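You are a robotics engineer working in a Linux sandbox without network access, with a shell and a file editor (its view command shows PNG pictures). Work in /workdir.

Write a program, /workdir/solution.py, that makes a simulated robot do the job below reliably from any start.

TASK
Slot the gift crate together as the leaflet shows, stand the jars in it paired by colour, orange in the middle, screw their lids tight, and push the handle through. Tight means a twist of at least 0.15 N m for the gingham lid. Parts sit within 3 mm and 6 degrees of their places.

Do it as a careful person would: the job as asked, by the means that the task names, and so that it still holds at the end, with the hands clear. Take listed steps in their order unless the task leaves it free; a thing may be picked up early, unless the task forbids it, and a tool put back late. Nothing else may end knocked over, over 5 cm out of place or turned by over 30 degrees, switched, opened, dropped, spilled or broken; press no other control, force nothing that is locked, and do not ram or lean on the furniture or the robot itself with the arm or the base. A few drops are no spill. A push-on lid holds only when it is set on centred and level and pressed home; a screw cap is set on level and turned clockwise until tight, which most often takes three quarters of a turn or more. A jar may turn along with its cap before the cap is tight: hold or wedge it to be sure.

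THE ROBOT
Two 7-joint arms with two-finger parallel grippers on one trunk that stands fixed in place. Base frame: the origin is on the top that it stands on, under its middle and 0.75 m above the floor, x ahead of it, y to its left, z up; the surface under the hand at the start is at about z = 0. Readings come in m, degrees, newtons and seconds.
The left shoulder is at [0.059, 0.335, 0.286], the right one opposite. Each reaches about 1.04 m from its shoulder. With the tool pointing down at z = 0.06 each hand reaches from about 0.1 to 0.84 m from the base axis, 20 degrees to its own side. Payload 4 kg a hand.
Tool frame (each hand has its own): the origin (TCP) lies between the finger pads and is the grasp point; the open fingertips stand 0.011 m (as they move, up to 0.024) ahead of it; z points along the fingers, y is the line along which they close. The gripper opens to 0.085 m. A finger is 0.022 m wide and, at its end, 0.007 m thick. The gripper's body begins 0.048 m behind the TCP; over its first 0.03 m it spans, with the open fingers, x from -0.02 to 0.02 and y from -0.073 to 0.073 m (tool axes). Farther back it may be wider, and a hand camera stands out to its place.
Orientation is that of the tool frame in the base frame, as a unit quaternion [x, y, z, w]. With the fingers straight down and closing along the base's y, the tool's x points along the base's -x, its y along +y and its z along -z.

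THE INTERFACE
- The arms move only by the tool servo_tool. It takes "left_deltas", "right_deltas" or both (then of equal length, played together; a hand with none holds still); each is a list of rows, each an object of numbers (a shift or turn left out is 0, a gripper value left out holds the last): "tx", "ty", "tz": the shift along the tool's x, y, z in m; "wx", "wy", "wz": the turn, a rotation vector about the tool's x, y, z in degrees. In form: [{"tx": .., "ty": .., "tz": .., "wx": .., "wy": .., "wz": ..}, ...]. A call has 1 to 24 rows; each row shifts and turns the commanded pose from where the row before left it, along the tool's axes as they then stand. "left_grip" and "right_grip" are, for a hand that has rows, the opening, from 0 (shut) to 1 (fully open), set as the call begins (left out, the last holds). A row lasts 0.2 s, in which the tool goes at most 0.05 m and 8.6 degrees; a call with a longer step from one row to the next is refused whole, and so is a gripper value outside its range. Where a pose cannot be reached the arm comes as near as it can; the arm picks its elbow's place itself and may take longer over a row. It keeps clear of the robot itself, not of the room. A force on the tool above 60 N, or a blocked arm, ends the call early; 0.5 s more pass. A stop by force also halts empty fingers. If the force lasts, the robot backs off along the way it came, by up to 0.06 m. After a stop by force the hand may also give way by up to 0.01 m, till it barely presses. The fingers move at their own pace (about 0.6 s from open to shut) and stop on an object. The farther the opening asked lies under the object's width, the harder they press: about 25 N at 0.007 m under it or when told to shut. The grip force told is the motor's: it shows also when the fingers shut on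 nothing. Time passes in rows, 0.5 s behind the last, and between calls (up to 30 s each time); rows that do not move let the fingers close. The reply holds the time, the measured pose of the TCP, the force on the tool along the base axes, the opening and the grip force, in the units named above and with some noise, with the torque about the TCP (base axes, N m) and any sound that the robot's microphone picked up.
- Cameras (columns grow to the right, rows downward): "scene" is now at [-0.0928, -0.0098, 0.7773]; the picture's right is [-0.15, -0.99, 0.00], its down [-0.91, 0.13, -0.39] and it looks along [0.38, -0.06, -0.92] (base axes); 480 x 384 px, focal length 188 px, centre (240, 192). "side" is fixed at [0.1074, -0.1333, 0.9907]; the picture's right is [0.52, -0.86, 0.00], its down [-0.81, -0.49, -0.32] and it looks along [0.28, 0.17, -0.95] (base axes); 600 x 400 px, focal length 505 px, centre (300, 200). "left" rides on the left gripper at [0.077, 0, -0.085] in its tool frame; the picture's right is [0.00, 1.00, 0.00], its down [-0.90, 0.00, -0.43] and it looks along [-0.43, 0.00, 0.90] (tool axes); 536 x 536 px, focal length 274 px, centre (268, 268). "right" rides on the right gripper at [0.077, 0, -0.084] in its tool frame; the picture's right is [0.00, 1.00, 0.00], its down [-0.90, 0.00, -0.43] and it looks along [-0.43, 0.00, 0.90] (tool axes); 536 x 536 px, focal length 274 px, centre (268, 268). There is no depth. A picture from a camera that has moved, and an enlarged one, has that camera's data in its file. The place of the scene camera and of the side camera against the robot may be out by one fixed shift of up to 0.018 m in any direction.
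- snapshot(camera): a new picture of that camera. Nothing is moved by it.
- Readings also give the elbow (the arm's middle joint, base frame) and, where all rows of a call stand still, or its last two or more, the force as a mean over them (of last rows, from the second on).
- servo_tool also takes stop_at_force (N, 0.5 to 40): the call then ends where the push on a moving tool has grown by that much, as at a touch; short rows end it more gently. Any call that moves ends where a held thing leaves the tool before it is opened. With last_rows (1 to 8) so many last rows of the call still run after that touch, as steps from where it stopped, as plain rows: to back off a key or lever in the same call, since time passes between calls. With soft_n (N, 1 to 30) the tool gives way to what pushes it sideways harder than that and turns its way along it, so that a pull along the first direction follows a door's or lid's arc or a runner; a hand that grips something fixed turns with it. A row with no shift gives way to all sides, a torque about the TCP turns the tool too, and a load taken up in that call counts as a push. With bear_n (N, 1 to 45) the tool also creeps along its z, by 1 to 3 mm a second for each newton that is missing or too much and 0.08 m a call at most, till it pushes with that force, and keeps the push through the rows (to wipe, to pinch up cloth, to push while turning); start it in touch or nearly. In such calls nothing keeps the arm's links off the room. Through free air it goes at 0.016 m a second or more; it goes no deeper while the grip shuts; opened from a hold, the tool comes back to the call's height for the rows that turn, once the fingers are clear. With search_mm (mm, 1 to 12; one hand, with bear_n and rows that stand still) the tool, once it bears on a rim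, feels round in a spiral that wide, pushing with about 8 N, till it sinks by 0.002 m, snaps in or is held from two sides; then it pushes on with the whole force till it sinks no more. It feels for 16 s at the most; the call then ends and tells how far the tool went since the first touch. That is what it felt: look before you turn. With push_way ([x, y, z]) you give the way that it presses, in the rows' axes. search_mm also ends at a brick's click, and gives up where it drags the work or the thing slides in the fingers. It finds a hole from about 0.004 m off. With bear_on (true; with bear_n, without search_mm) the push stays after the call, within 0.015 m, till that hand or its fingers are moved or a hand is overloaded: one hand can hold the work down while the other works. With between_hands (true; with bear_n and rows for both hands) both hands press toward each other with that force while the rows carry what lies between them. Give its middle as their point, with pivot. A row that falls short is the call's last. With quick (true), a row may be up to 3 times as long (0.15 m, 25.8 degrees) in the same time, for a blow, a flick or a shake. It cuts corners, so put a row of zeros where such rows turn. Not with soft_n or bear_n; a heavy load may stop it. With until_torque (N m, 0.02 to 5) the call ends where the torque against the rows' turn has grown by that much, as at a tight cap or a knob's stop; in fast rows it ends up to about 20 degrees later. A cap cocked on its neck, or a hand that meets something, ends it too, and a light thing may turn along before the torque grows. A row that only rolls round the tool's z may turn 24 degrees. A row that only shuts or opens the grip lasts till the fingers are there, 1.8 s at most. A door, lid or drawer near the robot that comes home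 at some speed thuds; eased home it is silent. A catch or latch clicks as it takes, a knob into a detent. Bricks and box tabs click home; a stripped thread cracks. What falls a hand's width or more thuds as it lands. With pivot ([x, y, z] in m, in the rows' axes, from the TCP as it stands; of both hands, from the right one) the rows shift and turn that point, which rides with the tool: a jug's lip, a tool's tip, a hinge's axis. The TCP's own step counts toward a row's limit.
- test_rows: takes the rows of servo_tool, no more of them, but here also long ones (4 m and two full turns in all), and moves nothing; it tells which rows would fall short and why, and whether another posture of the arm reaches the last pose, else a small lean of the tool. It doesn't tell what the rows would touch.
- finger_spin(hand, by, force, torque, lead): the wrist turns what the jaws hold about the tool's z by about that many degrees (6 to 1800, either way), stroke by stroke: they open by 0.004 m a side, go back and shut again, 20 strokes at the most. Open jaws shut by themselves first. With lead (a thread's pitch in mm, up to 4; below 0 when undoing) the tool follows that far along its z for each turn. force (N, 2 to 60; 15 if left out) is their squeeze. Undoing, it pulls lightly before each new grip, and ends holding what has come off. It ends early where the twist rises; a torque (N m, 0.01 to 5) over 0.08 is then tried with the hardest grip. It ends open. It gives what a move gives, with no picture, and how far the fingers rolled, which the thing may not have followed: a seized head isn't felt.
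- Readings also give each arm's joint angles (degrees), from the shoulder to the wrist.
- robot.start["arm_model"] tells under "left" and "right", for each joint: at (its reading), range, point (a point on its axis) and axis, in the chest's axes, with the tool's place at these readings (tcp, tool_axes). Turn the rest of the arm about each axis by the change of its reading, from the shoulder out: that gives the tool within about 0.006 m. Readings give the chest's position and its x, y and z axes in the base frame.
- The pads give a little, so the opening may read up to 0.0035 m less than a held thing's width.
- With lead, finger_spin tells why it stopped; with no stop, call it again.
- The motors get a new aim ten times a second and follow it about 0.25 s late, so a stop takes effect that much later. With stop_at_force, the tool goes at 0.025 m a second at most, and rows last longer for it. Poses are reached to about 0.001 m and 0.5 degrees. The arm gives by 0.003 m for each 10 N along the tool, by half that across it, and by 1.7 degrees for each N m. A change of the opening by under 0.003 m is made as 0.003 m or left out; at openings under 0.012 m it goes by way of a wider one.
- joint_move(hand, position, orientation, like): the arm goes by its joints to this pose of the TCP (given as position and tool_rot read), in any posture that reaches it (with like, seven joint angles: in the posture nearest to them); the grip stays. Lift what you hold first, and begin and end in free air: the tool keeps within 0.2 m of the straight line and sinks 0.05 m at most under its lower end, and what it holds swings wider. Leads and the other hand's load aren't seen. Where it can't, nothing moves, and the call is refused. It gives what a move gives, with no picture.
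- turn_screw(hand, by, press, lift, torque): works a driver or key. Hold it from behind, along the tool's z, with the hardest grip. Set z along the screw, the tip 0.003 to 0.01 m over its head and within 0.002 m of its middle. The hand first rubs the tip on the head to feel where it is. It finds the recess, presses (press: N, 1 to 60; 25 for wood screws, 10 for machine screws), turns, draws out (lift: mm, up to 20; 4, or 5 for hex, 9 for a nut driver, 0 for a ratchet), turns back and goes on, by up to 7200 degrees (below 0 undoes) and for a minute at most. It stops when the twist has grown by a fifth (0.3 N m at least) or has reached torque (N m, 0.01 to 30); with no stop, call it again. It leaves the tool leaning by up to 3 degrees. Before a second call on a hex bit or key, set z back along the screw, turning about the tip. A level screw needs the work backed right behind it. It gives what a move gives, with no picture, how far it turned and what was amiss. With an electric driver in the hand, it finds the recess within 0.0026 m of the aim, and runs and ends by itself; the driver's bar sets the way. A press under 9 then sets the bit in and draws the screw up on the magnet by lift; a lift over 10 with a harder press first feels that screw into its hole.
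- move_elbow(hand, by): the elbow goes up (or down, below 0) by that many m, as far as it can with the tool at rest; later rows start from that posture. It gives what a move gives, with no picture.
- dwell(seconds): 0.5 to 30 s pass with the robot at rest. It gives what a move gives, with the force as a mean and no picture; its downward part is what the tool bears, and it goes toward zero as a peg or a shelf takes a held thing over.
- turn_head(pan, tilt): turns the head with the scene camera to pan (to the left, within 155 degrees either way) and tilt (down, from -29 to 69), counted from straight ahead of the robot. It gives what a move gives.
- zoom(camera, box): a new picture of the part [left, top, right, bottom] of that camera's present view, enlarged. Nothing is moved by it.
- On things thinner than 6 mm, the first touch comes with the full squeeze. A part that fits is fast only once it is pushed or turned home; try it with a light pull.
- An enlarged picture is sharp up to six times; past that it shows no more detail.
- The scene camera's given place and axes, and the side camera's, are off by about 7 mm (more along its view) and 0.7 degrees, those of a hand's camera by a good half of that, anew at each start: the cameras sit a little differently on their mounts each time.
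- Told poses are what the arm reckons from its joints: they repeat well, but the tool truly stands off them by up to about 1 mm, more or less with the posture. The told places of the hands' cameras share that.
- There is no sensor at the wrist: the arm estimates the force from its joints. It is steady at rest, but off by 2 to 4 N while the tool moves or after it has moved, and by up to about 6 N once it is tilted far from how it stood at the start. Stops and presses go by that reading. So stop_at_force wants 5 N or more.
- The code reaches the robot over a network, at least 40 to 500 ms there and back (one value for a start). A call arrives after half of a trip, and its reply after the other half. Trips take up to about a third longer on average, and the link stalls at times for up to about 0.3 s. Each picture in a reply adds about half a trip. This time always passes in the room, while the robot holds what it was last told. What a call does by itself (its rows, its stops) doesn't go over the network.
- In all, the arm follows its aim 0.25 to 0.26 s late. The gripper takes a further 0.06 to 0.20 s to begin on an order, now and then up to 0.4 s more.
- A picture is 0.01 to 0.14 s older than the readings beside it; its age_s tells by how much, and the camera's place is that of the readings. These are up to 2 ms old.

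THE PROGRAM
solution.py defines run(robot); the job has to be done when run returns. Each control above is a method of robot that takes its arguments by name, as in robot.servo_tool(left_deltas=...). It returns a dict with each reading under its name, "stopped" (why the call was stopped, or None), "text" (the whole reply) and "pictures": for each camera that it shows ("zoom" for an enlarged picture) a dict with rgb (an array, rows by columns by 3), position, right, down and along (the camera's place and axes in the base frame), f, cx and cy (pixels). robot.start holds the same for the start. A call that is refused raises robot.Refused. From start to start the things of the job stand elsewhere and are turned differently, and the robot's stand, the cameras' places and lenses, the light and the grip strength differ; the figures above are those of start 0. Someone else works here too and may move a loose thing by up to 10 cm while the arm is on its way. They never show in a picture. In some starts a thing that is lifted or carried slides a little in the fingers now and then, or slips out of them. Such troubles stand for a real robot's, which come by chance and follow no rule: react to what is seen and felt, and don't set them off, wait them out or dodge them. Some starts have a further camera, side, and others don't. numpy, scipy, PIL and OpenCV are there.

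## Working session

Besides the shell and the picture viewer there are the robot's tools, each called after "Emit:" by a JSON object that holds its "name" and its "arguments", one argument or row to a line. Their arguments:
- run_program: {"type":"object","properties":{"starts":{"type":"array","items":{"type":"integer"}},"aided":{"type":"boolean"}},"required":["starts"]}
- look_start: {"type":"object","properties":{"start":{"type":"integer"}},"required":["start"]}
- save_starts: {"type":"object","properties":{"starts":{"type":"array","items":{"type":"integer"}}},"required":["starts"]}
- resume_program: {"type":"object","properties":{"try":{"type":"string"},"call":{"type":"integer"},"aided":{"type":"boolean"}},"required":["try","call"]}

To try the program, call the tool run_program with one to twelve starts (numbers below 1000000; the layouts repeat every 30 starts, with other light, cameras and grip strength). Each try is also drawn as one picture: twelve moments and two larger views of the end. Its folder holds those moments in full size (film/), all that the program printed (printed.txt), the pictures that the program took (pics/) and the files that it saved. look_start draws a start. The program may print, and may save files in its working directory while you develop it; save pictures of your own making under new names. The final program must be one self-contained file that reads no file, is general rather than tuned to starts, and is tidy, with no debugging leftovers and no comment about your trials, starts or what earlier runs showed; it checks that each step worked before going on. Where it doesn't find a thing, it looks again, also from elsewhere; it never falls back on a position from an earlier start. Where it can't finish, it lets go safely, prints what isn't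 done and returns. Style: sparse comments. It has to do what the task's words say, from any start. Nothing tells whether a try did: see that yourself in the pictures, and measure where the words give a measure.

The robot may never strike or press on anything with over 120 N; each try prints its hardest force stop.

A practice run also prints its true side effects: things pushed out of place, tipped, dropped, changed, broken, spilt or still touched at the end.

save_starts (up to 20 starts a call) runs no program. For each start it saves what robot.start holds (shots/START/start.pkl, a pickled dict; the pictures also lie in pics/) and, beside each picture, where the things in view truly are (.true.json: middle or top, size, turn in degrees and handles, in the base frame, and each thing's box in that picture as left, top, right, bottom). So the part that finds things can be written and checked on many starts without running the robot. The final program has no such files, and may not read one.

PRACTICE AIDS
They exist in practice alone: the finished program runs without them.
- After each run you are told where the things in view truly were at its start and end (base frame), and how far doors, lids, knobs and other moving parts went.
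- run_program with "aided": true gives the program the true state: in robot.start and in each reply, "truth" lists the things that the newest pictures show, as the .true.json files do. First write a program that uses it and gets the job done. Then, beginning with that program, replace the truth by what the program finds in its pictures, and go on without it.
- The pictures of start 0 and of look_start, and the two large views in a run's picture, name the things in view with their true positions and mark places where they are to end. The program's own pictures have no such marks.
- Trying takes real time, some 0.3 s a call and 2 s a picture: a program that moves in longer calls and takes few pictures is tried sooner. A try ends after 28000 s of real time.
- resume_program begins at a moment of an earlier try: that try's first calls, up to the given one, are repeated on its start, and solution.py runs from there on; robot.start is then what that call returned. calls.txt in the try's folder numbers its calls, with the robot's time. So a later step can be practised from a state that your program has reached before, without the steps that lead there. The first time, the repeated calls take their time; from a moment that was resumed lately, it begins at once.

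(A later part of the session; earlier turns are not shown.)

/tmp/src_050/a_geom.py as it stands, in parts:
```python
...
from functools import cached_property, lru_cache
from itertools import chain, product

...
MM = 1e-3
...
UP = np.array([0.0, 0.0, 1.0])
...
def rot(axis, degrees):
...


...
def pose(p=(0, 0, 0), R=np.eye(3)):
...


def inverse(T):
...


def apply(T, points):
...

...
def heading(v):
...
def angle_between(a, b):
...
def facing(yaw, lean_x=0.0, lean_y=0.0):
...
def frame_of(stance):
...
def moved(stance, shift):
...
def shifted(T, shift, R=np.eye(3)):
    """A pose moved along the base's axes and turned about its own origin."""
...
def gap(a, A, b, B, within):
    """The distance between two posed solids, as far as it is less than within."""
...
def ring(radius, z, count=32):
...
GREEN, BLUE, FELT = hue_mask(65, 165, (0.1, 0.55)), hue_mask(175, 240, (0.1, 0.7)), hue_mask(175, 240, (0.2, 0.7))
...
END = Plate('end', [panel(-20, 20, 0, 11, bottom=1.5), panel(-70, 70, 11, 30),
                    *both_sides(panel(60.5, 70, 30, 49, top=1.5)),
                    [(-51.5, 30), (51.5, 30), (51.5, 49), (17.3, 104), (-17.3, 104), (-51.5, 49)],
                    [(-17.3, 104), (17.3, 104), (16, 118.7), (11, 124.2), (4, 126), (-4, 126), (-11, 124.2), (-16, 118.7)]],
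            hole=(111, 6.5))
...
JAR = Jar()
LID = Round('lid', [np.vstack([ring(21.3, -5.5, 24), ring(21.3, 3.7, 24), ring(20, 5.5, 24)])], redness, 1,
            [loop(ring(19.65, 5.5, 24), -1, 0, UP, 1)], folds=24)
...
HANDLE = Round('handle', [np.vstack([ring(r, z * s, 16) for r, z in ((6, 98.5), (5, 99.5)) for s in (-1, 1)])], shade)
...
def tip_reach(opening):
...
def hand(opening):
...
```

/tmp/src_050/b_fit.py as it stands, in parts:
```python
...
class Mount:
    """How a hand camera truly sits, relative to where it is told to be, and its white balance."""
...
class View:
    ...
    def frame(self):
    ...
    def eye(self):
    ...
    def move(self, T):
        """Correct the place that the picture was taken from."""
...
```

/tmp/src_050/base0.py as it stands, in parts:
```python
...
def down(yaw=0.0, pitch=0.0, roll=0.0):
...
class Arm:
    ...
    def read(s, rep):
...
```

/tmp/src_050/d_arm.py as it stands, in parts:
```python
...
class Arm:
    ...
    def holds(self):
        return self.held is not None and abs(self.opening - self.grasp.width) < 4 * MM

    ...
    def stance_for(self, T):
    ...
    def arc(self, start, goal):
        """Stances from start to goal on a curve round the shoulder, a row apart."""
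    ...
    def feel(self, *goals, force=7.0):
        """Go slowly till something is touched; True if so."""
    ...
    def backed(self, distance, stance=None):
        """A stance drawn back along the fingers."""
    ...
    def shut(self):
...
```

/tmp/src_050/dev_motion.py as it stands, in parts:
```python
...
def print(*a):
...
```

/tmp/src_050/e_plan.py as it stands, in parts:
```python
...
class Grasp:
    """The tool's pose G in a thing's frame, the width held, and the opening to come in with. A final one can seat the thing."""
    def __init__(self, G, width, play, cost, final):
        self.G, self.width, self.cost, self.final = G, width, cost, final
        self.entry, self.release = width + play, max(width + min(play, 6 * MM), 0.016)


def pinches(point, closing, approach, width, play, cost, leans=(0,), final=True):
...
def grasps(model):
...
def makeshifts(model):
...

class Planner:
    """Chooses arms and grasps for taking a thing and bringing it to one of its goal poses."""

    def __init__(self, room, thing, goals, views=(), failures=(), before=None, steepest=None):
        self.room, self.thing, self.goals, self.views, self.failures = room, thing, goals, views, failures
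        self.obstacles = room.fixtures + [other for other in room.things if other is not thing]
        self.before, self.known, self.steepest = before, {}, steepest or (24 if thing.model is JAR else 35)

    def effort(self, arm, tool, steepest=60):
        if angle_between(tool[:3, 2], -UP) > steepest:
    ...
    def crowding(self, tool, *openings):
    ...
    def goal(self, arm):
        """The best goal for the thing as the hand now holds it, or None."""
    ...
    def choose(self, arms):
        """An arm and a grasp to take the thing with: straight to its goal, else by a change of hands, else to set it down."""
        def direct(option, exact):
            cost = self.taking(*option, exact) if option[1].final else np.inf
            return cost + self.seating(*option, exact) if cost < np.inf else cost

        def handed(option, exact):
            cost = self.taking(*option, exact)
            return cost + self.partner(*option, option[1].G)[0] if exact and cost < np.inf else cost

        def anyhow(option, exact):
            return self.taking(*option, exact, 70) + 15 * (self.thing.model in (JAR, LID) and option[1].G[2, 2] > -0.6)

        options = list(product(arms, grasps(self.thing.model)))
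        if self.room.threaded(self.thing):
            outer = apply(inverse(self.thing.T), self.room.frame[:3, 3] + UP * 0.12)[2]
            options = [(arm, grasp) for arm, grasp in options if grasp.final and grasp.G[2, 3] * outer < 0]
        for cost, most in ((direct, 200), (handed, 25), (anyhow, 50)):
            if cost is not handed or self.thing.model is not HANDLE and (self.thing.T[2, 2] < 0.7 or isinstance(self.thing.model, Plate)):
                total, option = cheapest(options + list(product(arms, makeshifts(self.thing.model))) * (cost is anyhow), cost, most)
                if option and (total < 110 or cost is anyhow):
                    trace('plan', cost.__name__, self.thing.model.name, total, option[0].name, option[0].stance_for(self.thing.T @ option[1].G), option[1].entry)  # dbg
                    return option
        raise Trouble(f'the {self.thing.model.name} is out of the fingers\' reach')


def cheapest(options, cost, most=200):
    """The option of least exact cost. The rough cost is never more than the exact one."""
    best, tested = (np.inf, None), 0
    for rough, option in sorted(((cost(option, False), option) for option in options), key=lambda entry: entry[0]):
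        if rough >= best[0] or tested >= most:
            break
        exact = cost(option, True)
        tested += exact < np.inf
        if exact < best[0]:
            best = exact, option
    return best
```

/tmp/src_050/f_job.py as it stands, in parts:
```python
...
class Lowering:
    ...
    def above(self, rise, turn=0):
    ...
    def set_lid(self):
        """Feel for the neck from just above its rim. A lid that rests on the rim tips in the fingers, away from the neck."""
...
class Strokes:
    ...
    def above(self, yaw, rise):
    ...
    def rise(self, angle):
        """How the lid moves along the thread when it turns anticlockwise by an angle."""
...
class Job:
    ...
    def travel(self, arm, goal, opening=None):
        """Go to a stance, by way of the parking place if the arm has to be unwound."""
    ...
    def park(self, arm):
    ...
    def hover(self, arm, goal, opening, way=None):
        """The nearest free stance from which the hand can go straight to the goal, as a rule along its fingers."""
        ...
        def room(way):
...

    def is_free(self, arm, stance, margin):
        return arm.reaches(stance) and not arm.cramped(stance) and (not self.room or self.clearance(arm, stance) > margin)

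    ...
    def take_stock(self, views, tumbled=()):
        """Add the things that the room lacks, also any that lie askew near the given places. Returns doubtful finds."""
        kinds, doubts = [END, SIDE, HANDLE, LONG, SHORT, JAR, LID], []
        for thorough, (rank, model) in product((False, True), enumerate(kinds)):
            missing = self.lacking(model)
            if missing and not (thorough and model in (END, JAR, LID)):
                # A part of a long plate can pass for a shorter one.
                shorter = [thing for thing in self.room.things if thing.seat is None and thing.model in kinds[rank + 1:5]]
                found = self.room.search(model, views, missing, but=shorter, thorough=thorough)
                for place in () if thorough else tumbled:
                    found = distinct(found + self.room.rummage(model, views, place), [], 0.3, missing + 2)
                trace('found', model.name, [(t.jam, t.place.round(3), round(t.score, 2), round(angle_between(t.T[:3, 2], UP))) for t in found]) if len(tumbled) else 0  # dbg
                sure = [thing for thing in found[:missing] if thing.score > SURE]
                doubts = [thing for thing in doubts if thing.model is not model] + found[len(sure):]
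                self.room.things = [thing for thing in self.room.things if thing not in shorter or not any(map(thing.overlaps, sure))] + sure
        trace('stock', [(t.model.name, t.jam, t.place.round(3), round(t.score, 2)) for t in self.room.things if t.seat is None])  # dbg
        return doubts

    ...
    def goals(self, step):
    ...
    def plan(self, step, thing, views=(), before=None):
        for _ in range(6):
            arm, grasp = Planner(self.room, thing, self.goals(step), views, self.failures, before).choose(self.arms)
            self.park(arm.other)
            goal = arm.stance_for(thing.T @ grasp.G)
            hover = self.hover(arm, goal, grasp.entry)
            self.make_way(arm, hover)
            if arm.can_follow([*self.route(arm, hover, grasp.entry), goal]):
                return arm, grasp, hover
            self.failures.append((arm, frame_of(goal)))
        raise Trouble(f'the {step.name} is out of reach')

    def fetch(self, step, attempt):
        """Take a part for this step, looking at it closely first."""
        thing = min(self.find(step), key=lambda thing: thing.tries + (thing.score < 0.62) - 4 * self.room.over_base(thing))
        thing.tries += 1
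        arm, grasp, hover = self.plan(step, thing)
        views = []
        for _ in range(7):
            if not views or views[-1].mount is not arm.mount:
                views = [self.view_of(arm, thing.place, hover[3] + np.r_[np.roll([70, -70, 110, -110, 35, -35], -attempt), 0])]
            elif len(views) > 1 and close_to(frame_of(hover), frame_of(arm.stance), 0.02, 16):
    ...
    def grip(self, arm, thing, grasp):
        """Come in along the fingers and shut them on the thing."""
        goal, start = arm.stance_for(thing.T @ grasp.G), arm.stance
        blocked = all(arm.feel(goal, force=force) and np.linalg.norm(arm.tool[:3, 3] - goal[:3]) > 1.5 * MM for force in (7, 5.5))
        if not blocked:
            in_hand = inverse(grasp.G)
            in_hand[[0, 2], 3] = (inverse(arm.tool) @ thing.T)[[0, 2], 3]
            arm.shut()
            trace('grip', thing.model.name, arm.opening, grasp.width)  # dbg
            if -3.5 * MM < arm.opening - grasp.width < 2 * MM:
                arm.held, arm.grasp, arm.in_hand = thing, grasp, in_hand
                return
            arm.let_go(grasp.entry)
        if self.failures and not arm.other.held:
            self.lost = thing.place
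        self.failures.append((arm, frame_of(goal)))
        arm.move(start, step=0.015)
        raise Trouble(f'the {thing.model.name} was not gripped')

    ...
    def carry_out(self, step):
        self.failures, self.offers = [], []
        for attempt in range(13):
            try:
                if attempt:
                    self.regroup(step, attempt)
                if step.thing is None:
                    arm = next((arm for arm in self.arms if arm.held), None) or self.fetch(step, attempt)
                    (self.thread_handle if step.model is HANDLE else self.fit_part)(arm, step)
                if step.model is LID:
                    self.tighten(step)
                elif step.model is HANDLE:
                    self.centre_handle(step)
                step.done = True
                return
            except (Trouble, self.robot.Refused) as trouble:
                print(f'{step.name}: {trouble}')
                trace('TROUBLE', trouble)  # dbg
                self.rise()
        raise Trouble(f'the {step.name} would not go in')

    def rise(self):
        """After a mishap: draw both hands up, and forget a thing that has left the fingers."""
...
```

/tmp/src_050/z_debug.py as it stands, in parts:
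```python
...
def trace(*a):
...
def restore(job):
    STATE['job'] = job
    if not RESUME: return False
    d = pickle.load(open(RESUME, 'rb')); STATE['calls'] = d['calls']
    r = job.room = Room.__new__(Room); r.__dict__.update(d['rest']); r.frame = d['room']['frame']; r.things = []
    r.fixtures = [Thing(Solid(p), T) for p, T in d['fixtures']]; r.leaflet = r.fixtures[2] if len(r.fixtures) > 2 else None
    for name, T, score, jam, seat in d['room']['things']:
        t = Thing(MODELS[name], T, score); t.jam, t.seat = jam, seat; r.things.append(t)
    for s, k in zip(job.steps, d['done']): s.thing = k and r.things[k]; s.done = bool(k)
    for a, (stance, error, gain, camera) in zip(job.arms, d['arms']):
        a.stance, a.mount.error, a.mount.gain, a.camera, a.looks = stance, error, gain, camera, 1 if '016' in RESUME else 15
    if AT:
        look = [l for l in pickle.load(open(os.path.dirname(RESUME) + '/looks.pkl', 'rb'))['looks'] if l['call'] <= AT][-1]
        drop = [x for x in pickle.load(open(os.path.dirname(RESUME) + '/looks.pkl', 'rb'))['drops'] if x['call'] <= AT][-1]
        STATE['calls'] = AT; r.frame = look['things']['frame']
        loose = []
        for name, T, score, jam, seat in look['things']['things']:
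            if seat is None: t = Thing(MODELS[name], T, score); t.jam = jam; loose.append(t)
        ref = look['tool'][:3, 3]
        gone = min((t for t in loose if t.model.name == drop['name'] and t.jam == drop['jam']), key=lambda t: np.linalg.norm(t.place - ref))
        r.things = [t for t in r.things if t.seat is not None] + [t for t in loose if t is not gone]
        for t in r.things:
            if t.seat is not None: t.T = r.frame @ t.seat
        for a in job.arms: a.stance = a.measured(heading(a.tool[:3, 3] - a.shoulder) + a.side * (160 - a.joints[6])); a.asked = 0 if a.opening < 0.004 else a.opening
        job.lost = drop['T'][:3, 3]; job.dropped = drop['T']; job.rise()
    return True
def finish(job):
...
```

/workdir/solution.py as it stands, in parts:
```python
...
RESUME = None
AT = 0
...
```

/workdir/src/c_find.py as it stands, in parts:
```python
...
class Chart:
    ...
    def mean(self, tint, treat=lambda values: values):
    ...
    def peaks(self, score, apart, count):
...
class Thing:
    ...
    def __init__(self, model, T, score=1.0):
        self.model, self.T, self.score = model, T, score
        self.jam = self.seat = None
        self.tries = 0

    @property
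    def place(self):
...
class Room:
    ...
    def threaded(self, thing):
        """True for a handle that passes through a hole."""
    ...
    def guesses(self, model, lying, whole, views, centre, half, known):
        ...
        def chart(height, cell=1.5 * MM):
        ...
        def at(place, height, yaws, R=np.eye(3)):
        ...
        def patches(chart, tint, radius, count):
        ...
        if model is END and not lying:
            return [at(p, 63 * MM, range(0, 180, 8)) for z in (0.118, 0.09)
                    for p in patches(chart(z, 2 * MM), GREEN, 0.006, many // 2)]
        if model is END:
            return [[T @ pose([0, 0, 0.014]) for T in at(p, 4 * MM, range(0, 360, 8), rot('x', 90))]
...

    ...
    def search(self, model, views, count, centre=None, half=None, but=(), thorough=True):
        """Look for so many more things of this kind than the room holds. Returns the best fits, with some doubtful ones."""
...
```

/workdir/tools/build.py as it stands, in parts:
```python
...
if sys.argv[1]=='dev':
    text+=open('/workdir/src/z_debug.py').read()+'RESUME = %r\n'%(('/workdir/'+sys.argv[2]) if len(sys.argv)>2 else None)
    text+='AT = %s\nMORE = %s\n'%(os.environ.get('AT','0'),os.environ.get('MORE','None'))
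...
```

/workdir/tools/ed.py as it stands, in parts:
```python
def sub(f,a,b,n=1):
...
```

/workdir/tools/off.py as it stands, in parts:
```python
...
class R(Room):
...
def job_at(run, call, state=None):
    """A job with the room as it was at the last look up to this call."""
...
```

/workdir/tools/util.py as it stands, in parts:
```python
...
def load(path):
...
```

```bash
cd /workdir && cat > tools/e1.py <<'E'
from ed import sub
sub('c_find.py', """            return [at(p, 63 * MM, range(0, 180, 8)) for z in (0.118, 0.09)
                    for p in patches(chart(z, 2 * MM), GREEN, 0.006, many // 2)]
""", """            charts = [chart(z, 2 * MM) for z in (0.118, 0.08, 0.04)]
            green = np.prod([cv2.GaussianBlur(level.mean(GREEN), (0, 0), 3) for level in charts], axis=0)
            return [at(p, 63 * MM, range(0, 180, 6)) for p in charts[0].peaks(green, 0.018, many // 2 + 2)]
""")
sub('f_job.py', "not (thorough and model in (END, JAR, LID))", "not (thorough and model in (JAR, LID))")

sub('e_plan.py', """class Planner:
""", '''def rolled(model):
    """Grasps that meet a thing's faces askew, so that it turns in the fingers as they shut."""
    for grasp, angle in product(grasps(model) + makeshifts(model), (-22, -11, 11, 22)):
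        tip = pose(UP * (tip_reach(grasp.width) - 3 * MM))
        G = grasp.G @ tip @ pose(R=rot('x', angle)) @ inverse(tip)
        yield Grasp(G, grasp.width, grasp.entry - grasp.width + 2 * MM, grasp.cost + abs(angle) / 4, False)


class Planner:
''')
s=open('../src/e_plan.py').read()
a=s.index("        options = list(product(arms, grasps(self.thing.model)))"); b=s.index("def cheapest(")
s=s[:a]+'''        def askew(option, exact):
            cost = anyhow(option, exact)
            return np.inf if exact and cost < np.inf and gap(hand(option[1].entry), option[1].G, model, np.eye(4), MM) < 0 else cost

        model = self.thing.model
        tiers = [(direct, grasps(model), 200, 110)]
        if self.room.threaded(self.thing):
            outer = apply(inverse(self.thing.T), self.room.frame[:3, 3] + UP * 0.12)[2]
            tips = [grasp for grasp in grasps(model) if grasp.final and grasp.G[2, 3] * outer < 0]
            tiers = [(direct, tips, 200, 110), (anyhow, tips, 50, np.inf)]
        else:
            if isinstance(model, Plate) or model is not HANDLE and self.thing.T[2, 2] < 0.7:
                tiers.append((handed, grasps(model), 25, 110))
            tiers += [(anyhow, grasps(model) + makeshifts(model), 50, np.inf), (askew, rolled(model), 30, np.inf)]
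        for cost, choices, most, limit in tiers:
            total, option = cheapest(product(arms, choices), cost, most)
            if total < limit:
                trace('plan', cost.__name__, self.thing.model.name, total, option[0].name, option[0].stance_for(self.thing.T @ option[1].G), option[1].entry)  # dbg
                return option
        return None

    def pushing(self, arms):
        """An arm, where its shut fingers start, and the way that they push the thing: to the most room, a jar toward upright."""
        def cost(option, exact):
            arm, tool, way = option
            total = self.effort(arm, tool) + 15 * (way @ thing.T[:3, 2]) * (thing.model is JAR) + 15
            if exact and total < np.inf:
                pushed = shifted(thing.T, way * 0.015 + UP * 0.004)
                total += self.crowding(tool, 0) + self.crowding(shifted(tool, way * 0.015), 0)
                total -= sum(gap(thing.model, pushed, other.model, other.T, 0) for other in self.obstacles) / MM
            return total

        thing, options = self.thing, []
        skin = apply(thing.T, thing.model.skin)
        for depth, way, turn in product((0.012, 0.006), ring(1, 0, 16), range(0, 360, 90)):
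            level = max(skin[:, 2].max() - depth, skin[:, 2].min() + 2 * MM)
            tool = pose([*skin[skin[:, 2] > level, :2].mean(0), level + tip_reach(0)], facing(heading(way) + turn))
            while gap(hand(0), tool, thing.model, thing.T, 3 * MM) < 3 * MM:
                tool = shifted(tool, -way * 2 * MM)
            options += [(arm, tool, way) for arm in arms]
        return cheapest(options, cost)[1]


'''+s[b:]
s=s.replace('"""An arm and a grasp to take the thing with: straight to its goal, else by a change of hands, else to set it down."""',
 '"""An arm and a grasp, or None: straight to the goal, else by a change of hands, else to set the thing down."""')
open('../src/e_plan.py','w').write(s)

sub('c_find.py', "        self.tries = 0\n", "        self.tries, self.stuck = 0, False\n")
sub('f_job.py', """            arm, grasp = Planner(self.room, thing, self.goals(step), views, self.failures, before).choose(self.arms)
""", """            planner = Planner(self.room, thing, self.goals(step), views, self.failures, before)
            arm, grasp = planner.choose(self.arms) or (None, None)
            if arm is None:
                self.lost = thing.place
                if thing.stuck:
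                    self.dislodge(planner)
                thing.stuck = True
                break
""")
sub('f_job.py', """    def fetch(self, step, attempt):
""", '''    def dislodge(self, planner):
        """Push a thing that no grasp fits, so that it comes to lie another way."""
        arm, tool, way = planner.pushing(self.arms) or (None,) * 3
        if arm:
            start = arm.stance_for(tool)
            trace('dislodge', arm.name, start, way)  # dbg
            self.failures.append((arm, tool))
            self.park(arm.other)
            self.travel(arm, self.hover(arm, start, 0), 0)
            if not arm.feel(start):
                arm.feel(moved(start, way * 0.035))
            trace('pushed to', arm.stance)  # dbg
            arm.move(moved(arm.stance, UP * 0.01 - way * 0.003), arm.backed(0.08), step=0.015)

    def fetch(self, step, attempt):
''')
sub('f_job.py', """            if -3.5 * MM < arm.opening - grasp.width < 2 * MM:
                arm.held, arm.grasp, arm.in_hand = thing, grasp, in_hand
""", """            if -3.5 * MM < arm.opening - grasp.width < (2 if grasp.final else 3.5) * MM:
                arm.held, arm.grasp, arm.in_hand = thing, grasp, in_hand
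""")
sub('f_job.py', """    def is_free(self, arm, stance, margin):
""", '''    def skim(self, arm, goal):
        """Carry a thing toward a higher stance low over the table, as far as that way is clear."""
        start = moved(arm.stance, UP * 0.015)
        way = arm.arc(start, np.r_[goal[:2], start[2], goal[3:]])
        clear = list(takewhile(lambda stance: self.is_free(arm, stance, 0.016), way))
        trace('skim', len(clear), len(way), start[2], goal[2])  # dbg
        if len(clear) > 1 and start[2] < goal[2]:
            self.travel(arm, clear[-1])

    def is_free(self, arm, stance, margin):
''')
sub('f_job.py', """        if step.model is LID:
            lowering.set_lid()
""", """        if step.model in (JAR, LID):
            self.skim(arm, lowering.above(30))
        if step.model is LID:
            lowering.set_lid()
""")
sub('a_geom.py', "import chain, product", "import chain, product, takewhile")
sub('z_debug.py', """        drop = [x for x in pickle.load(open(os.path.dirname(RESUME) + '/looks.pkl', 'rb'))['drops'] if x['call'] <= AT][-1]
""", """        drop = ([x for x in pickle.load(open(os.path.dirname(RESUME) + '/looks.pkl', 'rb'))['drops'] or [] if AT - 3 <= x['call'] <= AT] or [None])[-1]
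""")
sub('z_debug.py', "        gone = min((t", "        gone = drop and min((t")
sub('z_debug.py', "        job.lost = drop['T'][:3, 3]; job.dropped = drop['T']; job.rise()\n", "        if drop: job.lost = drop['T'][:3, 3]; job.dropped = drop['T']; job.rise()\n")
E
cd tools && python3 e1.py && cd .. && python3 tools/build.py dev && cat > tools/t4.py <<'E'
from off import *
for s,call,name in ((68,259,'side'),(73,1064,'lid'),(85,532,'jar')):
    job,vs=job_at(f'runs/050_start{s}',call)
    c=[t for t in job.room.things if t.model.name==name and t.seat is None]
    t=max(c,key=lambda t:angle_between(t.T[:3,2],UP))
    step=job.steps[{68:3,73:17,85:11}[s]]
    for a in job.arms: a.stance=a.park; a.tool=frame_of(a.park)
    t0=time.time(); p=Planner(job.room,t,job.goals(step)); o=p.choose(job.arms); print(s,o and o[1].width,time.time()-t0)
    t0=time.time(); o=p.pushing(job.arms); print(o and (o[0].name,o[0].stance_for(o[1]),o[2]),t.place,time.time()-t0)
E
python3 tools/t4.py
cat > tools/t5.py <<'E'
from off import *
import glob
for run in sorted(glob.glob('runs/050*')+glob.glob('runs/039*')+glob.glob('runs/040*'))[int(sys.argv[1])::2]:
    L=open(run+'/log.txt').read().split('\n'); n=int(next(l for l in L if ' stock ' in l).split()[0])
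    d=pickle.load(open(run+'/looks.pkl','rb')); mounts={}
    for k,(e,g) in d['mounts'].items(): mounts[k]=S.Mount(); mounts[k].error,mounts[k].gain=e,g
    files={k:sorted((f for f in glob.glob(f'{run}/pics/*_{k}.png') if not f.endswith(f'/000_{k}.png')),key=lambda f:int(f.split('/')[-1].split('_')[0])) for k in mounts}
    views=[S.View(load(files[l['arm']].pop(0)),mounts[l['arm']],l['tool'],l['opening'],[(hand(l['other'][0]),l['other'][1])]) for l in d['looks'] if l['call']<=n]
    st=pickle.load(open(run+'/state0.pkl','rb')); room=R(st['room'],run+'/state0.pkl'); room.things=room.things[:1]
    t0=time.time(); f=room.search(END,views,2,thorough=False)
    print(run[5:],[(t.place.round(3)[:2].tolist(),round(float(t.score),2)) for t in f],round(time.time()-t0),flush=True)
E
(python3 tools/t5.py 0 > /tmp/a.txt & python3 tools/t5.py 1 > /tmp/b.txt; wait); cat /tmp/a.txt /tmp/b.txt
```

```text
2843 lines
plan askew side 52.78 left [  0.4657   0.3009   0.0405 274.1821  -5.7043  46.6249] 0.024
68 0.008 9.725281238555908
('left', array([ 0.4559,  0.1313,  0.0496, 90.    ,  0.    , -0.    ]), array([0., 1., 0.])) [0.4422 0.2467 0.0227] 3.3263416290283203
plan askew lid 56.54 left [  0.3292   0.0163   0.107  143.1471   4.2163  -2.5486] 0.025
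73 0.011 34.238351345062256
('left', array([  0.3181,   0.0025,   0.1102, 135.    ,   0.    ,  -0.    ]), array([0.7071, 0.7071, 0.    ])) [0.3363 0.0223 0.0711] 3.294145107269287
plan askew jar 40.88 right [   0.3913   -0.0544    0.0897 -161.9687   -4.8095    7.7934] 0.052
85 0.036000000000000004 16.502964973449707
('right', array([   0.4008,   -0.0586,    0.1023, -180.    ,    0.    ,   -0.    ]), array([-1.,  0.,  0.])) [ 0.3663 -0.0581  0.0594] 2.201611042022705
039_start130 [([0.348, 0.22], 0.82), ([0.292, 0.22], 0.81)] 8
039_start134 [([0.247, 0.22], 0.88), ([0.191, 0.22], 0.81)] 7
039_start136 [([0.347, 0.22], 0.85), ([0.29, 0.22], 0.84)] 7
039_start138 [([0.349, 0.22], 0.88), ([0.293, 0.22], 0.86)] 7
039_start140 [([0.348, 0.219], 0.85), ([0.292, 0.219], 0.81)] 8
039_start142 [([0.348, 0.22], 0.89), ([0.292, 0.22], 0.85)] 7
040_start144 [([0.348, 0.219], 0.86), ([0.292, 0.22], 0.83)] 6
040_start146 [([0.347, 0.219], 0.88), ([0.291, 0.219], 0.86)] 7
040_start148 [([0.291, 0.22], 0.8), ([0.347, 0.219], 0.79)] 8
040_start150 [([0.348, 0.219], 0.84), ([0.291, 0.219], 0.79)] 6
040_start153 [([0.348, 0.221], 0.86), ([0.292, 0.221], 0.85)] 6
040_start162 [([0.348, 0.219], 0.86), ([0.292, 0.219], 0.86)] 5
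050_start62 [([0.292, 0.219], 0.86), ([0.348, 0.219], 0.86)] 6
050_start68 [([0.348, 0.22], 0.83), ([0.292, 0.22], 0.83)] 6
050_start73 [([0.348, 0.22], 0.85), ([0.292, 0.22], 0.83)] 7
050_start79 [([0.348, 0.22], 0.88), ([0.292, 0.22], 0.83)] 7
039_start132 [([0.348, 0.22], 0.89), ([0.292, 0.22], 0.87)] 8
039_start135 [([0.349, 0.221], 0.87), ([0.293, 0.221], 0.85)] 7
039_start137 [([0.348, 0.219], 0.87), ([0.292, 0.219], 0.84)] 7
039_start139 [([0.348, 0.219], 0.86), ([0.292, 0.219], 0.84)] 7
039_start141 [([0.349, 0.22], 0.85), ([0.293, 0.22], 0.81)] 7
039_start143 [([0.348, 0.219], 0.89), ([0.292, 0.219], 0.87)] 7
040_start145 [([0.291, 0.219], 0.85), ([0.347, 0.219], 0.84)] 6
040_start147 [([0.348, 0.22], 0.86), ([0.292, 0.22], 0.83)] 7
040_start149 [([0.348, 0.22], 0.85), ([0.292, 0.22], 0.85)] 7
040_start151 [([0.348, 0.22], 0.84), ([0.292, 0.22], 0.83)] 6
040_start155 [([0.349, 0.221], 0.9), ([0.293, 0.221], 0.85), ([0.115, -0.246], 0.34)] 8
040_start163 [([0.29, 0.219], 0.76), ([0.346, 0.219], 0.72)] 5
050_start64 [([0.349, 0.219], 0.82), ([0.292, 0.22], 0.81), ([0.649, 0.419], 0.32)] 7
050_start70 [([0.291, 0.22], 0.85), ([0.347, 0.22], 0.84)] 7
050_start77 [([0.348, 0.22], 0.88), ([0.292, 0.22], 0.85)] 7
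050_start85 [([0.348, 0.22], 0.87), ([0.292, 0.22], 0.85), ([0.653, 0.419], 0.35)] 7
```

```bash
cd /workdir && AT=532 MORE=1 python3 tools/build.py dev runs/050_start85/state11.pkl && sed -n 530,534p runs/050_start85/calls.txt | cut -c1-120
```

```text
2843 lines
530 1050.8 s servo_tool
531 1055.0 s servo_tool
532 1055.1 s snapshot
533 1064.3 s servo_tool
534 1064.4 s snapshot
```

Emit:
{"name": "resume_program", "arguments": {
  "try": "050_start85",
  "call": 532
}}

```text
start 85: the program ran to its end; ended at 2833 s after 389 calls; force stops 0; side effects: none; picture: runs/051_start85/film.png
truly, at the start (base frame, m): crate end middle [0.348, 0.22, 0.072], turned -90.0 degrees; crate side middle [0.515, 0.27, 0.028], turned -90.0 degrees; short divider middle [0.485, 0.064, 0.024], turned -94.0 degrees; crate end middle [0.292, 0.22, 0.072], turned -90.0 degrees; crate side middle [0.463, 0.27, 0.028], turned -90.0 degrees; short divider middle [0.541, -0.088, 0.024], turned 88.0 degrees; long divider middle [0.408, 0.27, 0.024], turned -90.0 degrees; little cherry jam jar middle [0.508, -0.185, 0.035], turned -131.0 degrees; little cherry jam jar middle [0.437, -0.25, 0.035], turned -90.0 degrees; little apricot jam jar middle [0.505, -0.265, 0.035], turned -7.0 degrees; little apricot jam jar middle [0.437, -0.33, 0.035], turned -90.0 degrees; little grape jam jar middle [0.513, -0.33, 0.035], turned -90.0 degrees; little grape jam jar middle [0.437, -0.17, 0.035], turned -90.0 degrees; crate handle middle [0.515, 0.0, 0.023], turned 0.0 degrees; gingham lid middle [0.361, -0.17, 0.015], turned -90.0 degrees; gingham lid middle [0.292, -0.148, 0.015], turned -127.0 degrees
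truly, at the end (base frame, m): crate end middle [0.34, -0.087, 0.073], turned 0.0 degrees; crate side middle [0.284, -0.001, 0.04], turned -90.0 degrees; short divider middle [0.339, -0.028, 0.036], turned 0.0 degrees; crate end middle [0.34, 0.082, 0.073], turned 180.0 degrees; crate side middle [0.396, -0.001, 0.04], turned -90.0 degrees; short divider middle [0.341, 0.027, 0.036], turned 0.0 degrees; long divider middle [0.34, -0.001, 0.036], turned -93.0 degrees; little cherry jam jar middle [0.369, 0.055, 0.047], turned 178.0 degrees; little cherry jam jar middle [0.312, 0.056, 0.047], turned 0.0 degrees; little apricot jam jar middle [0.368, 0.001, 0.047], turned 90.0 degrees; little apricot jam jar middle [0.312, 0.0, 0.047], turned -2.0 degrees; little grape jam jar middle [0.367, -0.061, 0.059], turned 3.0 degrees; little grape jam jar middle [0.454, -0.202, 0.035], turned -147.0 degrees; crate handle middle [0.515, 0.0, 0.023], turned 0.0 degrees; gingham lid middle [0.345, -0.179, 0.015], turned -91.0 degrees; gingham lid middle [0.292, -0.148, 0.015], turned -127.0 degrees
grape jar: the jar was not gripped
grape jar: the jar was not gripped
grape jar: the jar was not gripped
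grape jar: the jar was not gripped
grape jar: the jar was set down for a new grip
grape jar: the jar was not gripped
grape jar: the jar was set down for a new grip
grape jar: the grape jar is not where it was
grape jar: the jar was not gripped
grape jar: the jar was not gripped
grape jar: the jar was not gripped
grape jar: the jar was not gripped
grape jar: the jar was not gripped
Stopped: the grape jar would not go in
Not done: grape jar, grape jar, cherry lid, cherry lid, apricot lid, apricot lid, grape lid, grape lid, handle
```

```bash
cd /workdir && grep -v " stock \| crate " runs/051_start85/log.txt | cut -c1-170 | head -90
```

```text
532 0 === step 11 grape jar real 509
532 0 plan askew jar 40.88 right [   0.3913   -0.0544    0.0897 -161.9687   -4.8095    7.7934] 0.052
535 1075 seen jar [366.7 -57.9  57.7] y-95.30 tilt 49.7
535 1075 plan askew jar 55.87 right [   0.3945   -0.0521    0.0855 -158.2622   -8.7553   16.674 ] 0.052
538 1110 seen jar [366.7 -58.1  59.6] y-94.29 tilt 49.3
538 1110 plan askew jar 40.05 right [   0.391    -0.0539    0.0904 -161.1193   -5.0257    6.5755] 0.052
542 1144 grip jar 0.0432 0.036
544 1147 TROUBLE the jar was not gripped
549 1154 plan askew jar 39 left [  0.391   -0.0539   0.0904 198.8807  -5.0257   6.5755] 0.052
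553 1180 seen jar [366.3 -59.   57.6] y-93.97 tilt 49.7
553 1180 plan askew jar 49.73 left [  0.3938  -0.0533   0.0855 203.3022  -7.4911  16.3924] 0.052
556 1214 seen jar [366.6 -58.9  59. ] y-94.42 tilt 49.3
556 1214 plan askew jar 46.69 left [  0.394   -0.0538   0.0872 202.9334  -6.7165  16.013 ] 0.052
560 1250 grip jar 0.0432 0.036
562 1252 TROUBLE the jar was not gripped
582 1291 plan askew jar 42.11 left [ 0.3936 -0.055   0.0876 26.0596 -5.4583 16.0053] 0.052
586 1319 seen jar [366.7 -60.   57.7] y-91.37 tilt 49.7
586 1319 plan askew jar 48.07 left [ 0.394  -0.0549  0.0859 26.4073 -4.7352 16.0156] 0.052
589 1346 seen jar [366.6 -59.9  57.8] y-91.05 tilt 49.5
589 1346 plan askew jar 47.78 left [ 0.3937 -0.0546  0.0862 26.7287 -4.7169 15.7047] 0.052
593 1382 grip jar 0.0439 0.036
595 1385 TROUBLE the jar was not gripped
615 1422 plan askew jar 45.44 right [ 0.3935 -0.056   0.0878 27.7057 -3.0574 15.1902] 0.052
618 1450 seen jar [367.  -61.2  56.5] y-90.77 tilt 48.3
618 1450 plan askew jar 76.76 right [  0.3539  -0.0586   0.0814 -94.7879  -4.8745 -19.3996] 0.066
621 1483 seen jar [366.7 -60.9  58.8] y-90.28 tilt 48.8
621 1483 plan askew jar 46.76 right [ 0.3934 -0.0558  0.0876 27.5719 -3.9973 14.9674] 0.052
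625 1520 seen jar [366.6 -61.   58.9] y-90.44 tilt 48.7
625 1520 plan askew jar 45.04 right [ 0.3933 -0.056   0.0878 27.4279 -3.7881 14.8813] 0.052
629 1556 grip jar 0.0439 0.036
631 1558 TROUBLE the jar was not gripped
651 1597 plan anyhow jar 0 right [  0.4396  -0.1752   0.0748 -88.1421   0.       0.    ] 0.05
654 1608 seen jar [ 439.8 -175.6   35. ] y1.97 tilt 0.0
654 1608 plan anyhow jar 0 right [  0.4398  -0.1756   0.0748 -88.0297   0.       0.    ] 0.05
657 1615 seen jar [ 439.8 -175.5   35. ] y2.21 tilt 0.0
657 1615 plan anyhow jar 0 right [  0.4398  -0.1755   0.0748 -87.7857   0.       0.    ] 0.05
661 1625 grip jar 0.036 0.036
667 1632 held before jar [ 383.2 -230.5  199.8] y-59.96 tilt 0.2
667 1632 held 0.85 jar [ 383.4 -230.2  198.9] y-58.72 tilt 0.6
669 1637   .. stopped in row 8 (right hand): the force on the tool changed by as much as was asked; the commanded   
671 1640 TROUBLE the jar was set down for a new grip
676 1645 plan askew jar 63.06 right [   0.3932   -0.0559    0.0875 -151.5335   -3.5409   14.7182] 0.052
679 1675 seen jar [366.7 -61.   58.1] y-90.37 tilt 48.3
679 1675 plan askew jar 62.73 right [   0.3933   -0.0557    0.0871 -152.6152   -4.3935   14.5037] 0.052
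682 1710 seen jar [366.5 -60.9  59.2] y-89.98 tilt 48.5
682 1710 plan askew jar 49.41 right [   0.3951   -0.0544    0.0849 -168.9286  -22.8261   45.5099] 0.052
683 1710 test right right hand would fall short: row 4, 5, 6, 7, 8, 9 (row 4: joint 6 at its end (1 is at the shoulder); short by 0.042 m and 12.0 degrees; another postur
683 1710 plan askew jar 52.9 right [  0.3951  -0.0544   0.0849  11.0714 -22.8261  45.5099] 0.052
684 1710 test right right hand would fall short: row 3, 4, 5, 6, 7, 8, 9, 10, 11 (row 3: joint 6 at its end (1 is at the shoulder); short by 0.014 m and 16.0 degrees; ano
684 1710 plan askew jar 55.89 left [  0.3951  -0.0544   0.0849  11.0714 -22.8261  45.5099] 0.052
686 1805 test left left hand would fall short: row 4, 5, 6, 7, 8, 9, 10 (row 4: joint 6 at its end (1 is at the shoulder); short by 0.02 m and 5.0 degrees; another postur
686 1805 plan askew jar 59.23 left [  0.3951  -0.0544   0.0849 191.0714 -22.8261  45.5099] 0.052
687 1805 test left left hand would fall short: row 4, 5, 6, 7, 8, 9 (row 4: joint 6 at its end (1 is at the shoulder); short by 0.064 m and 15.0 degrees; another posture 
687 1805 plan askew jar 60.69 right [  0.3893  -0.057    0.092  -82.029   16.5571  28.4967] 0.052
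690 1869 seen jar [366.4 -60.9  59.3] y-90.15 tilt 48.6
690 1869 plan askew jar 43.11 right [  0.3901  -0.0622   0.0904 -89.6118   2.2026  26.5184] 0.052
693 1900 seen jar [366.6 -61.4  58.5] y-89.09 tilt 46.7
693 1900 plan askew jar 37.63 right [  0.3892  -0.0617   0.0903 -88.8426   0.6898  24.6738] 0.052
697 1936 grip jar 0.0428 0.036
699 1940 TROUBLE the jar was not gripped
718 1975 plan anyhow jar 6.695e-05 right [   0.4531   -0.2027    0.0749 -149.8715   -0.0298    0.1106] 0.05
721 1986 seen jar [ 453.6 -202.8   35. ] y-59.51 tilt 0.0
721 1986 plan anyhow jar 0 right [   0.4536   -0.2028    0.0748 -149.5137    0.       -0.    ] 0.05
724 1994 seen jar [ 453.5 -202.7   35. ] y-59.63 tilt 0.0
724 1994 plan anyhow jar 0 right [   0.4535   -0.2027    0.0748 -149.6339    0.       -0.    ] 0.05
728 2004 grip jar 0.036 0.036
734 2013 held before jar [ 384.  -229.8  198.7] y-59.85 tilt 0.1
734 2013 held 0.92 jar [ 384.2 -229.6  197.8] y-59.13 tilt 0.8
736 2018   .. stopped in row 8 (right hand): the force on the tool changed by as much as was asked; the commanded   
738 2020 TROUBLE the jar was set down for a new grip
743 2027 plan askew jar 38.65 left [ 0.3902 -0.0617  0.0904 90.374   1.717  25.5253] 0.052
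747 2053 TROUBLE the grape jar is not where it was
767 2089 found jar ((grape [ 0.367 -0.061  0.059] 0.84 48))
767 2089 plan askew jar 65.84 left [ 0.3931 -0.0552  0.0881 27.824  -4.6226 13.8591] 0.052
771 2128 seen jar [367.4 -59.5  55.9] y-175.38 tilt 47.4
771 2128 plan askew jar 76.64 left [ 0.3933 -0.055   0.0856 28.0559 -2.5679 13.3886] 0.052
774 2161 seen jar [367.3 -59.8  56.3] y-175.55 tilt 47.3
774 2161 plan askew jar 91.5 left [  0.3537  -0.0582   0.081   85.7837  -2.6781 -20.544 ] 0.066
777 2194 seen jar [367.3 -59.8  56.5] y-175.46 tilt 47.4
777 2194 plan askew jar 88.71 left [  0.3537  -0.0583   0.0812  85.7543  -2.6    -20.4342] 0.066
781 2231 grip jar 0.0565 0.052
783 2233 TROUBLE the jar was not gripped
803 2269 plan askew jar 65.2 right [   0.3895   -0.0578    0.0904 -156.7408    0.676     4.6912] 0.052
807 2305 seen jar [366.3 -60.2  58. ] y-177.10 tilt 47.9
807 2305 plan askew jar 66.58 right [   0.3896   -0.0578    0.0899 -156.8639    0.6795    4.8484] 0.052
810 2341 seen jar [366.2 -60.5  58.9] y-177.17 tilt 48.2
810 2341 plan askew jar 65.81 right [   0.3895   -0.0579    0.0906 -156.7046    0.4355    5.1009] 0.052
814 2376 grip jar 0.0436 0.036
816 2379 TROUBLE the jar was not gripped
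835 2413 plan askew jar 71.69 left [ 0.3928 -0.0559  0.0877 28.1663 -3.5415 13.888 ] 0.052
```

```bash
cd /workdir && cat > tools/e1.py <<'E'
from ed import sub
sub('c_find.py', "        self.tries, self.stuck = 0, False\n", "        self.tries = self.misses = 0\n")
sub('f_job.py', """            arm, grasp = planner.choose(self.arms) or (None, None)
            if arm is None:
                self.lost = thing.place
                if thing.stuck:
                    self.dislodge(planner)
                thing.stuck = True
                break
""", """            choice = planner.choose(self.arms) if thing.misses < 2 else None
            if choice is None:
                self.lost, misses, thing.misses = thing.place, thing.misses, 1
                if misses:
                    self.dislodge(planner)
                break
            arm, grasp = choice
""")
sub('f_job.py', """            if -3.5 * MM < arm.opening - grasp.width < (2 if grasp.final else 3.5) * MM:
                arm.held, arm.grasp, arm.in_hand = thing, grasp, in_hand
                return
""", """            if grasp.width - 3.5 * MM < arm.opening < grasp.widest:
                arm.held, arm.grasp, arm.in_hand, thing.misses = thing, grasp, in_hand, 0
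                return
""")
sub('f_job.py', """        self.failures.append((arm, frame_of(goal)))
        arm.move(start, step=0.015)
""", """        thing.misses += not grasp.final
        self.failures.append((arm, frame_of(goal)))
        arm.move(start, step=0.015)
""")
sub('e_plan.py', """        self.entry, self.release = width + play, max(width + min(play, 6 * MM), 0.016)
""", """        self.entry, self.release = width + play, max(width + min(play, 6 * MM), 0.016)
        self.widest = width + 2 * MM if final else self.entry - 2 * MM
""")
sub('d_arm.py', "abs(self.opening - self.grasp.width) < 4 * MM", "self.grasp.width - 4 * MM < self.opening < self.grasp.widest + 2 * MM")
sub('e_plan.py', """        self.obstacles = room.fixtures + [other for other in room.things if other is not thing]
""", """        self.obstacles = sorted((other for other in room.fixtures + room.things if other is not thing),
                                key=lambda other: gap(thing.model, thing.T, other.model, other.T, 0.03))
""")
sub('z_debug.py', "        if drop: job.lost", "        for t in loose: t.misses = int(os.environ.get('MISSES', MISSES)) * (angle_between(t.T[:3, 2], UP) > 30 and t.model is not HANDLE)\n        if drop: job.lost")
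E
cd tools && python3 e1.py && cd .. && cat tools/build.py
```

```text
"""build.py dev [resume state file] | final"""
import sys, glob, re, os
text=''.join(open(f).read() for f in sorted(glob.glob('/workdir/src/[a-y]_*.py')))
if sys.argv[1]=='dev':
    text+=open('/workdir/src/z_debug.py').read()+'RESUME = %r\n'%(('/workdir/'+sys.argv[2]) if len(sys.argv)>2 else None)
    text+='AT = %s\nMORE = %s\n'%(os.environ.get('AT','0'),os.environ.get('MORE','None'))
    text+='DROP = %s\nGATHER = %s\nSEED = %s\n'%(os.environ.get('DROP','{}'),os.environ.get('GATHER','0'),os.environ.get('SEED','0'))
else:
    lines=[l for l in text.split('\n') if not l.endswith('# dbg')]
    text='\n'.join(l[4:-len('  # dedent')] if l.endswith('# dedent') else l for l in lines)
compile(text,'solution.py','exec')
open('/workdir/solution.py','w').write(text); print(len(text.split('\n')),'lines')
```

```bash
cd /workdir && sed -i "s/int(os.environ.get('MISSES', MISSES))/MISSES/" src/z_debug.py && sed -i "s/    text+='AT = /    text+='MISSES = %s\\\\n'%os.environ.get('MISSES','0')\n    text+='AT = /" tools/build.py && python3 tools/build.py dev && time python3 tools/t4.py && AT=532 MORE=0 python3 tools/build.py dev runs/050_start85/state11.pkl
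```

```text
2848 lines
plan askew side 52.78 left [  0.4657   0.3009   0.0405 274.1821  -5.7043  46.6249] 0.024
68 0.008 6.985820531845093
('left', array([ 0.4559,  0.1313,  0.0496, 90.    ,  0.    , -0.    ]), array([0., 1., 0.])) [0.4422 0.2467 0.0227] 2.832430839538574
plan askew lid 56.54 left [  0.3292   0.0163   0.107  143.1471   4.2163  -2.5486] 0.025
73 0.011 21.399911880493164
('left', array([  0.3181,   0.0025,   0.1102, 135.    ,   0.    ,  -0.    ]), array([0.7071, 0.7071, 0.    ])) [0.3363 0.0223 0.0711] 2.8102505207061768
plan askew jar 40.88 right [   0.3913   -0.0544    0.0897 -161.9687   -4.8095    7.7934] 0.052
85 0.036000000000000004 15.20361328125
('right', array([   0.4008,   -0.0586,    0.1023, -180.    ,    0.    ,   -0.    ]), array([-1.,  0.,  0.])) [ 0.3663 -0.0581  0.0594] 1.9485161304473877
2848 lines
real	0m59.004s
user	0m58.560s
sys	0m0.367s
```

Emit:
{"name": "resume_program", "arguments": {
  "try": "050_start85",
  "call": 532
}}

```text
start 85: the program ran to its end; ended at 1244 s after 52 calls; force stops 0; side effects: none; picture: runs/052_start85/film.png
truly, at the start (base frame, m): crate end middle [0.348, 0.22, 0.072], turned -90.0 degrees; crate side middle [0.515, 0.27, 0.028], turned -90.0 degrees; short divider middle [0.485, 0.064, 0.024], turned -94.0 degrees; crate end middle [0.292, 0.22, 0.072], turned -90.0 degrees; crate side middle [0.463, 0.27, 0.028], turned -90.0 degrees; short divider middle [0.541, -0.088, 0.024], turned 88.0 degrees; long divider middle [0.408, 0.27, 0.024], turned -90.0 degrees; little cherry jam jar middle [0.508, -0.185, 0.035], turned -131.0 degrees; little cherry jam jar middle [0.437, -0.25, 0.035], turned -90.0 degrees; little apricot jam jar middle [0.505, -0.265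, 0.035], turned -7.0 degrees; little apricot jam jar middle [0.437, -0.33, 0.035], turned -90.0 degrees; little grape jam jar middle [0.513, -0.33, 0.035], turned -90.0 degrees; little grape jam jar middle [0.437, -0.17, 0.035], turned -90.0 degrees; crate handle middle [0.515, 0.0, 0.023], turned 0.0 degrees; gingham lid middle [0.361, -0.17, 0.015], turned -90.0 degrees; gingham lid middle [0.292, -0.148, 0.015], turned -127.0 degrees
truly, at the end (base frame, m): crate end middle [0.34, -0.084, 0.073], turned 0.0 degrees; crate side middle [0.284, -0.001, 0.04], turned -90.0 degrees; short divider middle [0.339, -0.029, 0.036], turned -2.0 degrees; crate end middle [0.34, 0.084, 0.073], turned 180.0 degrees; crate side middle [0.396, -0.001, 0.04], turned -90.0 degrees; short divider middle [0.341, 0.027, 0.036], turned -2.0 degrees; long divider middle [0.34, -0.001, 0.036], turned -92.0 degrees; little cherry jam jar middle [0.369, 0.055, 0.047], turned 179.0 degrees; little cherry jam jar middle [0.312, 0.056, 0.047], turned 0.0 degrees; little apricot jam jar middle [0.368, 0.0, 0.047], turned 89.0 degrees; little apricot jam jar middle [0.31, 0.0, 0.047], turned -3.0 degrees; little grape jam jar middle [0.457, -0.281, 0.035], turned 112.0 degrees; little grape jam jar middle [0.369, -0.057, 0.047], turned 179.0 degrees; crate handle middle [0.515, 0.0, 0.023], turned 0.0 degrees; gingham lid middle [0.345, -0.179, 0.015], turned -91.0 degrees; gingham lid middle [0.292, -0.148, 0.015], turned -127.0 degrees
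grape jar: the jar was set down for a new grip
Stopped: enough
Not done: grape jar, cherry lid, cherry lid, apricot lid, apricot lid, grape lid, grape lid, handle
```

```bash
cd /workdir && grep -v " stock \| crate " runs/052_start85/log.txt | cut -c1-170 | head -60
```

```text
532 0 === step 11 grape jar real 0
532 0 plan askew jar 40.88 right [   0.3913   -0.0544    0.0897 -161.9687   -4.8095    7.7934] 0.052
535 1073 seen jar [366.7 -58.2  57.1] y-95.68 tilt 49.1
535 1073 plan askew jar 56.4 right [   0.3942   -0.0526    0.0851 -158.6521   -8.6328   16.1283] 0.052
538 1108 seen jar [366.5 -58.   59.5] y-96.11 tilt 49.3
538 1108 plan askew jar 42.24 right [   0.3919   -0.0598    0.0901 -152.8757   14.6647   11.2192] 0.052
541 1139 seen jar [366.5 -58.2  59.3] y-95.33 tilt 49.4
541 1139 plan askew jar 40.36 right [   0.3919   -0.0596    0.09   -152.1147   14.5535   11.4952] 0.052
545 1175 off right (0.004723 0.3678)
545 1175 grip jar 0.0356 0.036
545 1175 lift [0.4472 0.     0.8944] 0.01062 -0.02139
551 1186 held before jar [ 365.  -239.   203.3] y-95.37 tilt 39.4
551 1186 held 0.85 jar [ 366.8 -238.4  204.1] y-93.42 tilt 36.6
553 1194   .. stopped in row 7 (right hand): the force on the tool changed by as much as was asked; the commanded   
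555 1196 TROUBLE the jar was set down for a new grip
560 1204 plan direct jar 2.75 right [  0.4395  -0.1753   0.0748 -13.5036  -0.       0.    ] 0.05
563 1208 seen jar [ 439.6 -175.4   35. ] y3.43 tilt 0.0
563 1208 plan direct jar 2.842 right [  0.4396  -0.1754   0.0748 -11.5667   0.      -0.    ] 0.05
566 1214 seen jar [ 439.5 -175.4   35. ] y3.31 tilt 0.0
566 1214 plan direct jar 2.825 right [  0.4395  -0.1754   0.0748 -11.6893   0.      -0.    ] 0.05
570 1220 grip jar 0.0356 0.036
572 1222 skim 5 12 0.1498 0.181
575 1228 held before jar [367.6 -45.6 140.5] y-89.83 tilt 0.1
575 1228 held 0.92 jar [367.2 -46.9 138.6] y-90.31 tilt 1.1
577 1229 held before jar [368.2 -46.2 110.8] y-89.83 tilt 0.1
577 1229 held 0.88 jar [367.9 -47.1 109.8] y-91.03 tilt 0.5
579 1235 lowered 0.122
579 1235 lowered jar [368.7 -56.8  47.1] y-90.27 tilt 0.2
583 1238 placed 0.83 jar [368.7 -57.6  47. ] y-89.79 tilt 0.0
584 1244 === end real 204 cpu 118 MB 173
```

```bash
cd /workdir && MISSES=2 AT=532 MORE=0 python3 tools/build.py dev runs/050_start85/state11.pkl
```

```text
2848 lines
```

Emit:
{"name": "resume_program", "arguments": {
  "try": "050_start85",
  "call": 532
}}

```text
start 85: the program ran to its end; ended at 1314 s after 79 calls; force stops 0; side effects: none; picture: runs/053_start85/film.png
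truly, at the start (base frame, m): crate end middle [0.348, 0.22, 0.072], turned -90.0 degrees; crate side middle [0.515, 0.27, 0.028], turned -90.0 degrees; short divider middle [0.485, 0.064, 0.024], turned -94.0 degrees; crate end middle [0.292, 0.22, 0.072], turned -90.0 degrees; crate side middle [0.463, 0.27, 0.028], turned -90.0 degrees; short divider middle [0.541, -0.088, 0.024], turned 88.0 degrees; long divider middle [0.408, 0.27, 0.024], turned -90.0 degrees; little cherry jam jar middle [0.508, -0.185, 0.035], turned -131.0 degrees; little cherry jam jar middle [0.437, -0.25, 0.035], turned -90.0 degrees; little apricot jam jar middle [0.505, -0.265, 0.035], turned -7.0 degrees; little apricot jam jar middle [0.437, -0.33, 0.035], turned -90.0 degrees; little grape jam jar middle [0.513, -0.33, 0.035], turned -90.0 degrees; little grape jam jar middle [0.437, -0.17, 0.035], turned -90.0 degrees; crate handle middle [0.515, 0.0, 0.023], turned 0.0 degrees; gingham lid middle [0.361, -0.17, 0.015], turned -90.0 degrees; gingham lid middle [0.292, -0.148, 0.015], turned -127.0 degrees
truly, at the end (base frame, m): crate end middle [0.34, -0.084, 0.073], turned 0.0 degrees; crate side middle [0.284, 0.0, 0.04], turned -90.0 degrees; short divider middle [0.339, -0.028, 0.036], turned 0.0 degrees; crate end middle [0.34, 0.084, 0.073], turned 180.0 degrees; crate side middle [0.396, -0.001, 0.04], turned -90.0 degrees; short divider middle [0.341, 0.028, 0.036], turned 0.0 degrees; long divider middle [0.34, -0.001, 0.036], turned -93.0 degrees; little cherry jam jar middle [0.369, 0.055, 0.047], turned 178.0 degrees; little cherry jam jar middle [0.312, 0.056, 0.047], turned 0.0 degrees; little apricot jam jar middle [0.368, 0.001, 0.047], turned 90.0 degrees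; little apricot jam jar middle [0.311, 0.001, 0.047], turned -3.0 degrees; little grape jam jar middle [0.441, 0.269, 0.035], turned -51.0 degrees; little grape jam jar middle [0.368, -0.056, 0.047], turned 180.0 degrees; crate handle middle [0.515, 0.0, 0.023], turned 0.0 degrees; gingham lid middle [0.345, -0.179, 0.015], turned -91.0 degrees; gingham lid middle [0.292, -0.148, 0.015], turned -127.0 degrees
grape jar: the grape jar is out of reach
grape jar: the jar was set down for a new grip
Stopped: enough
Not done: grape jar, cherry lid, cherry lid, apricot lid, apricot lid, grape lid, grape lid, handle
```

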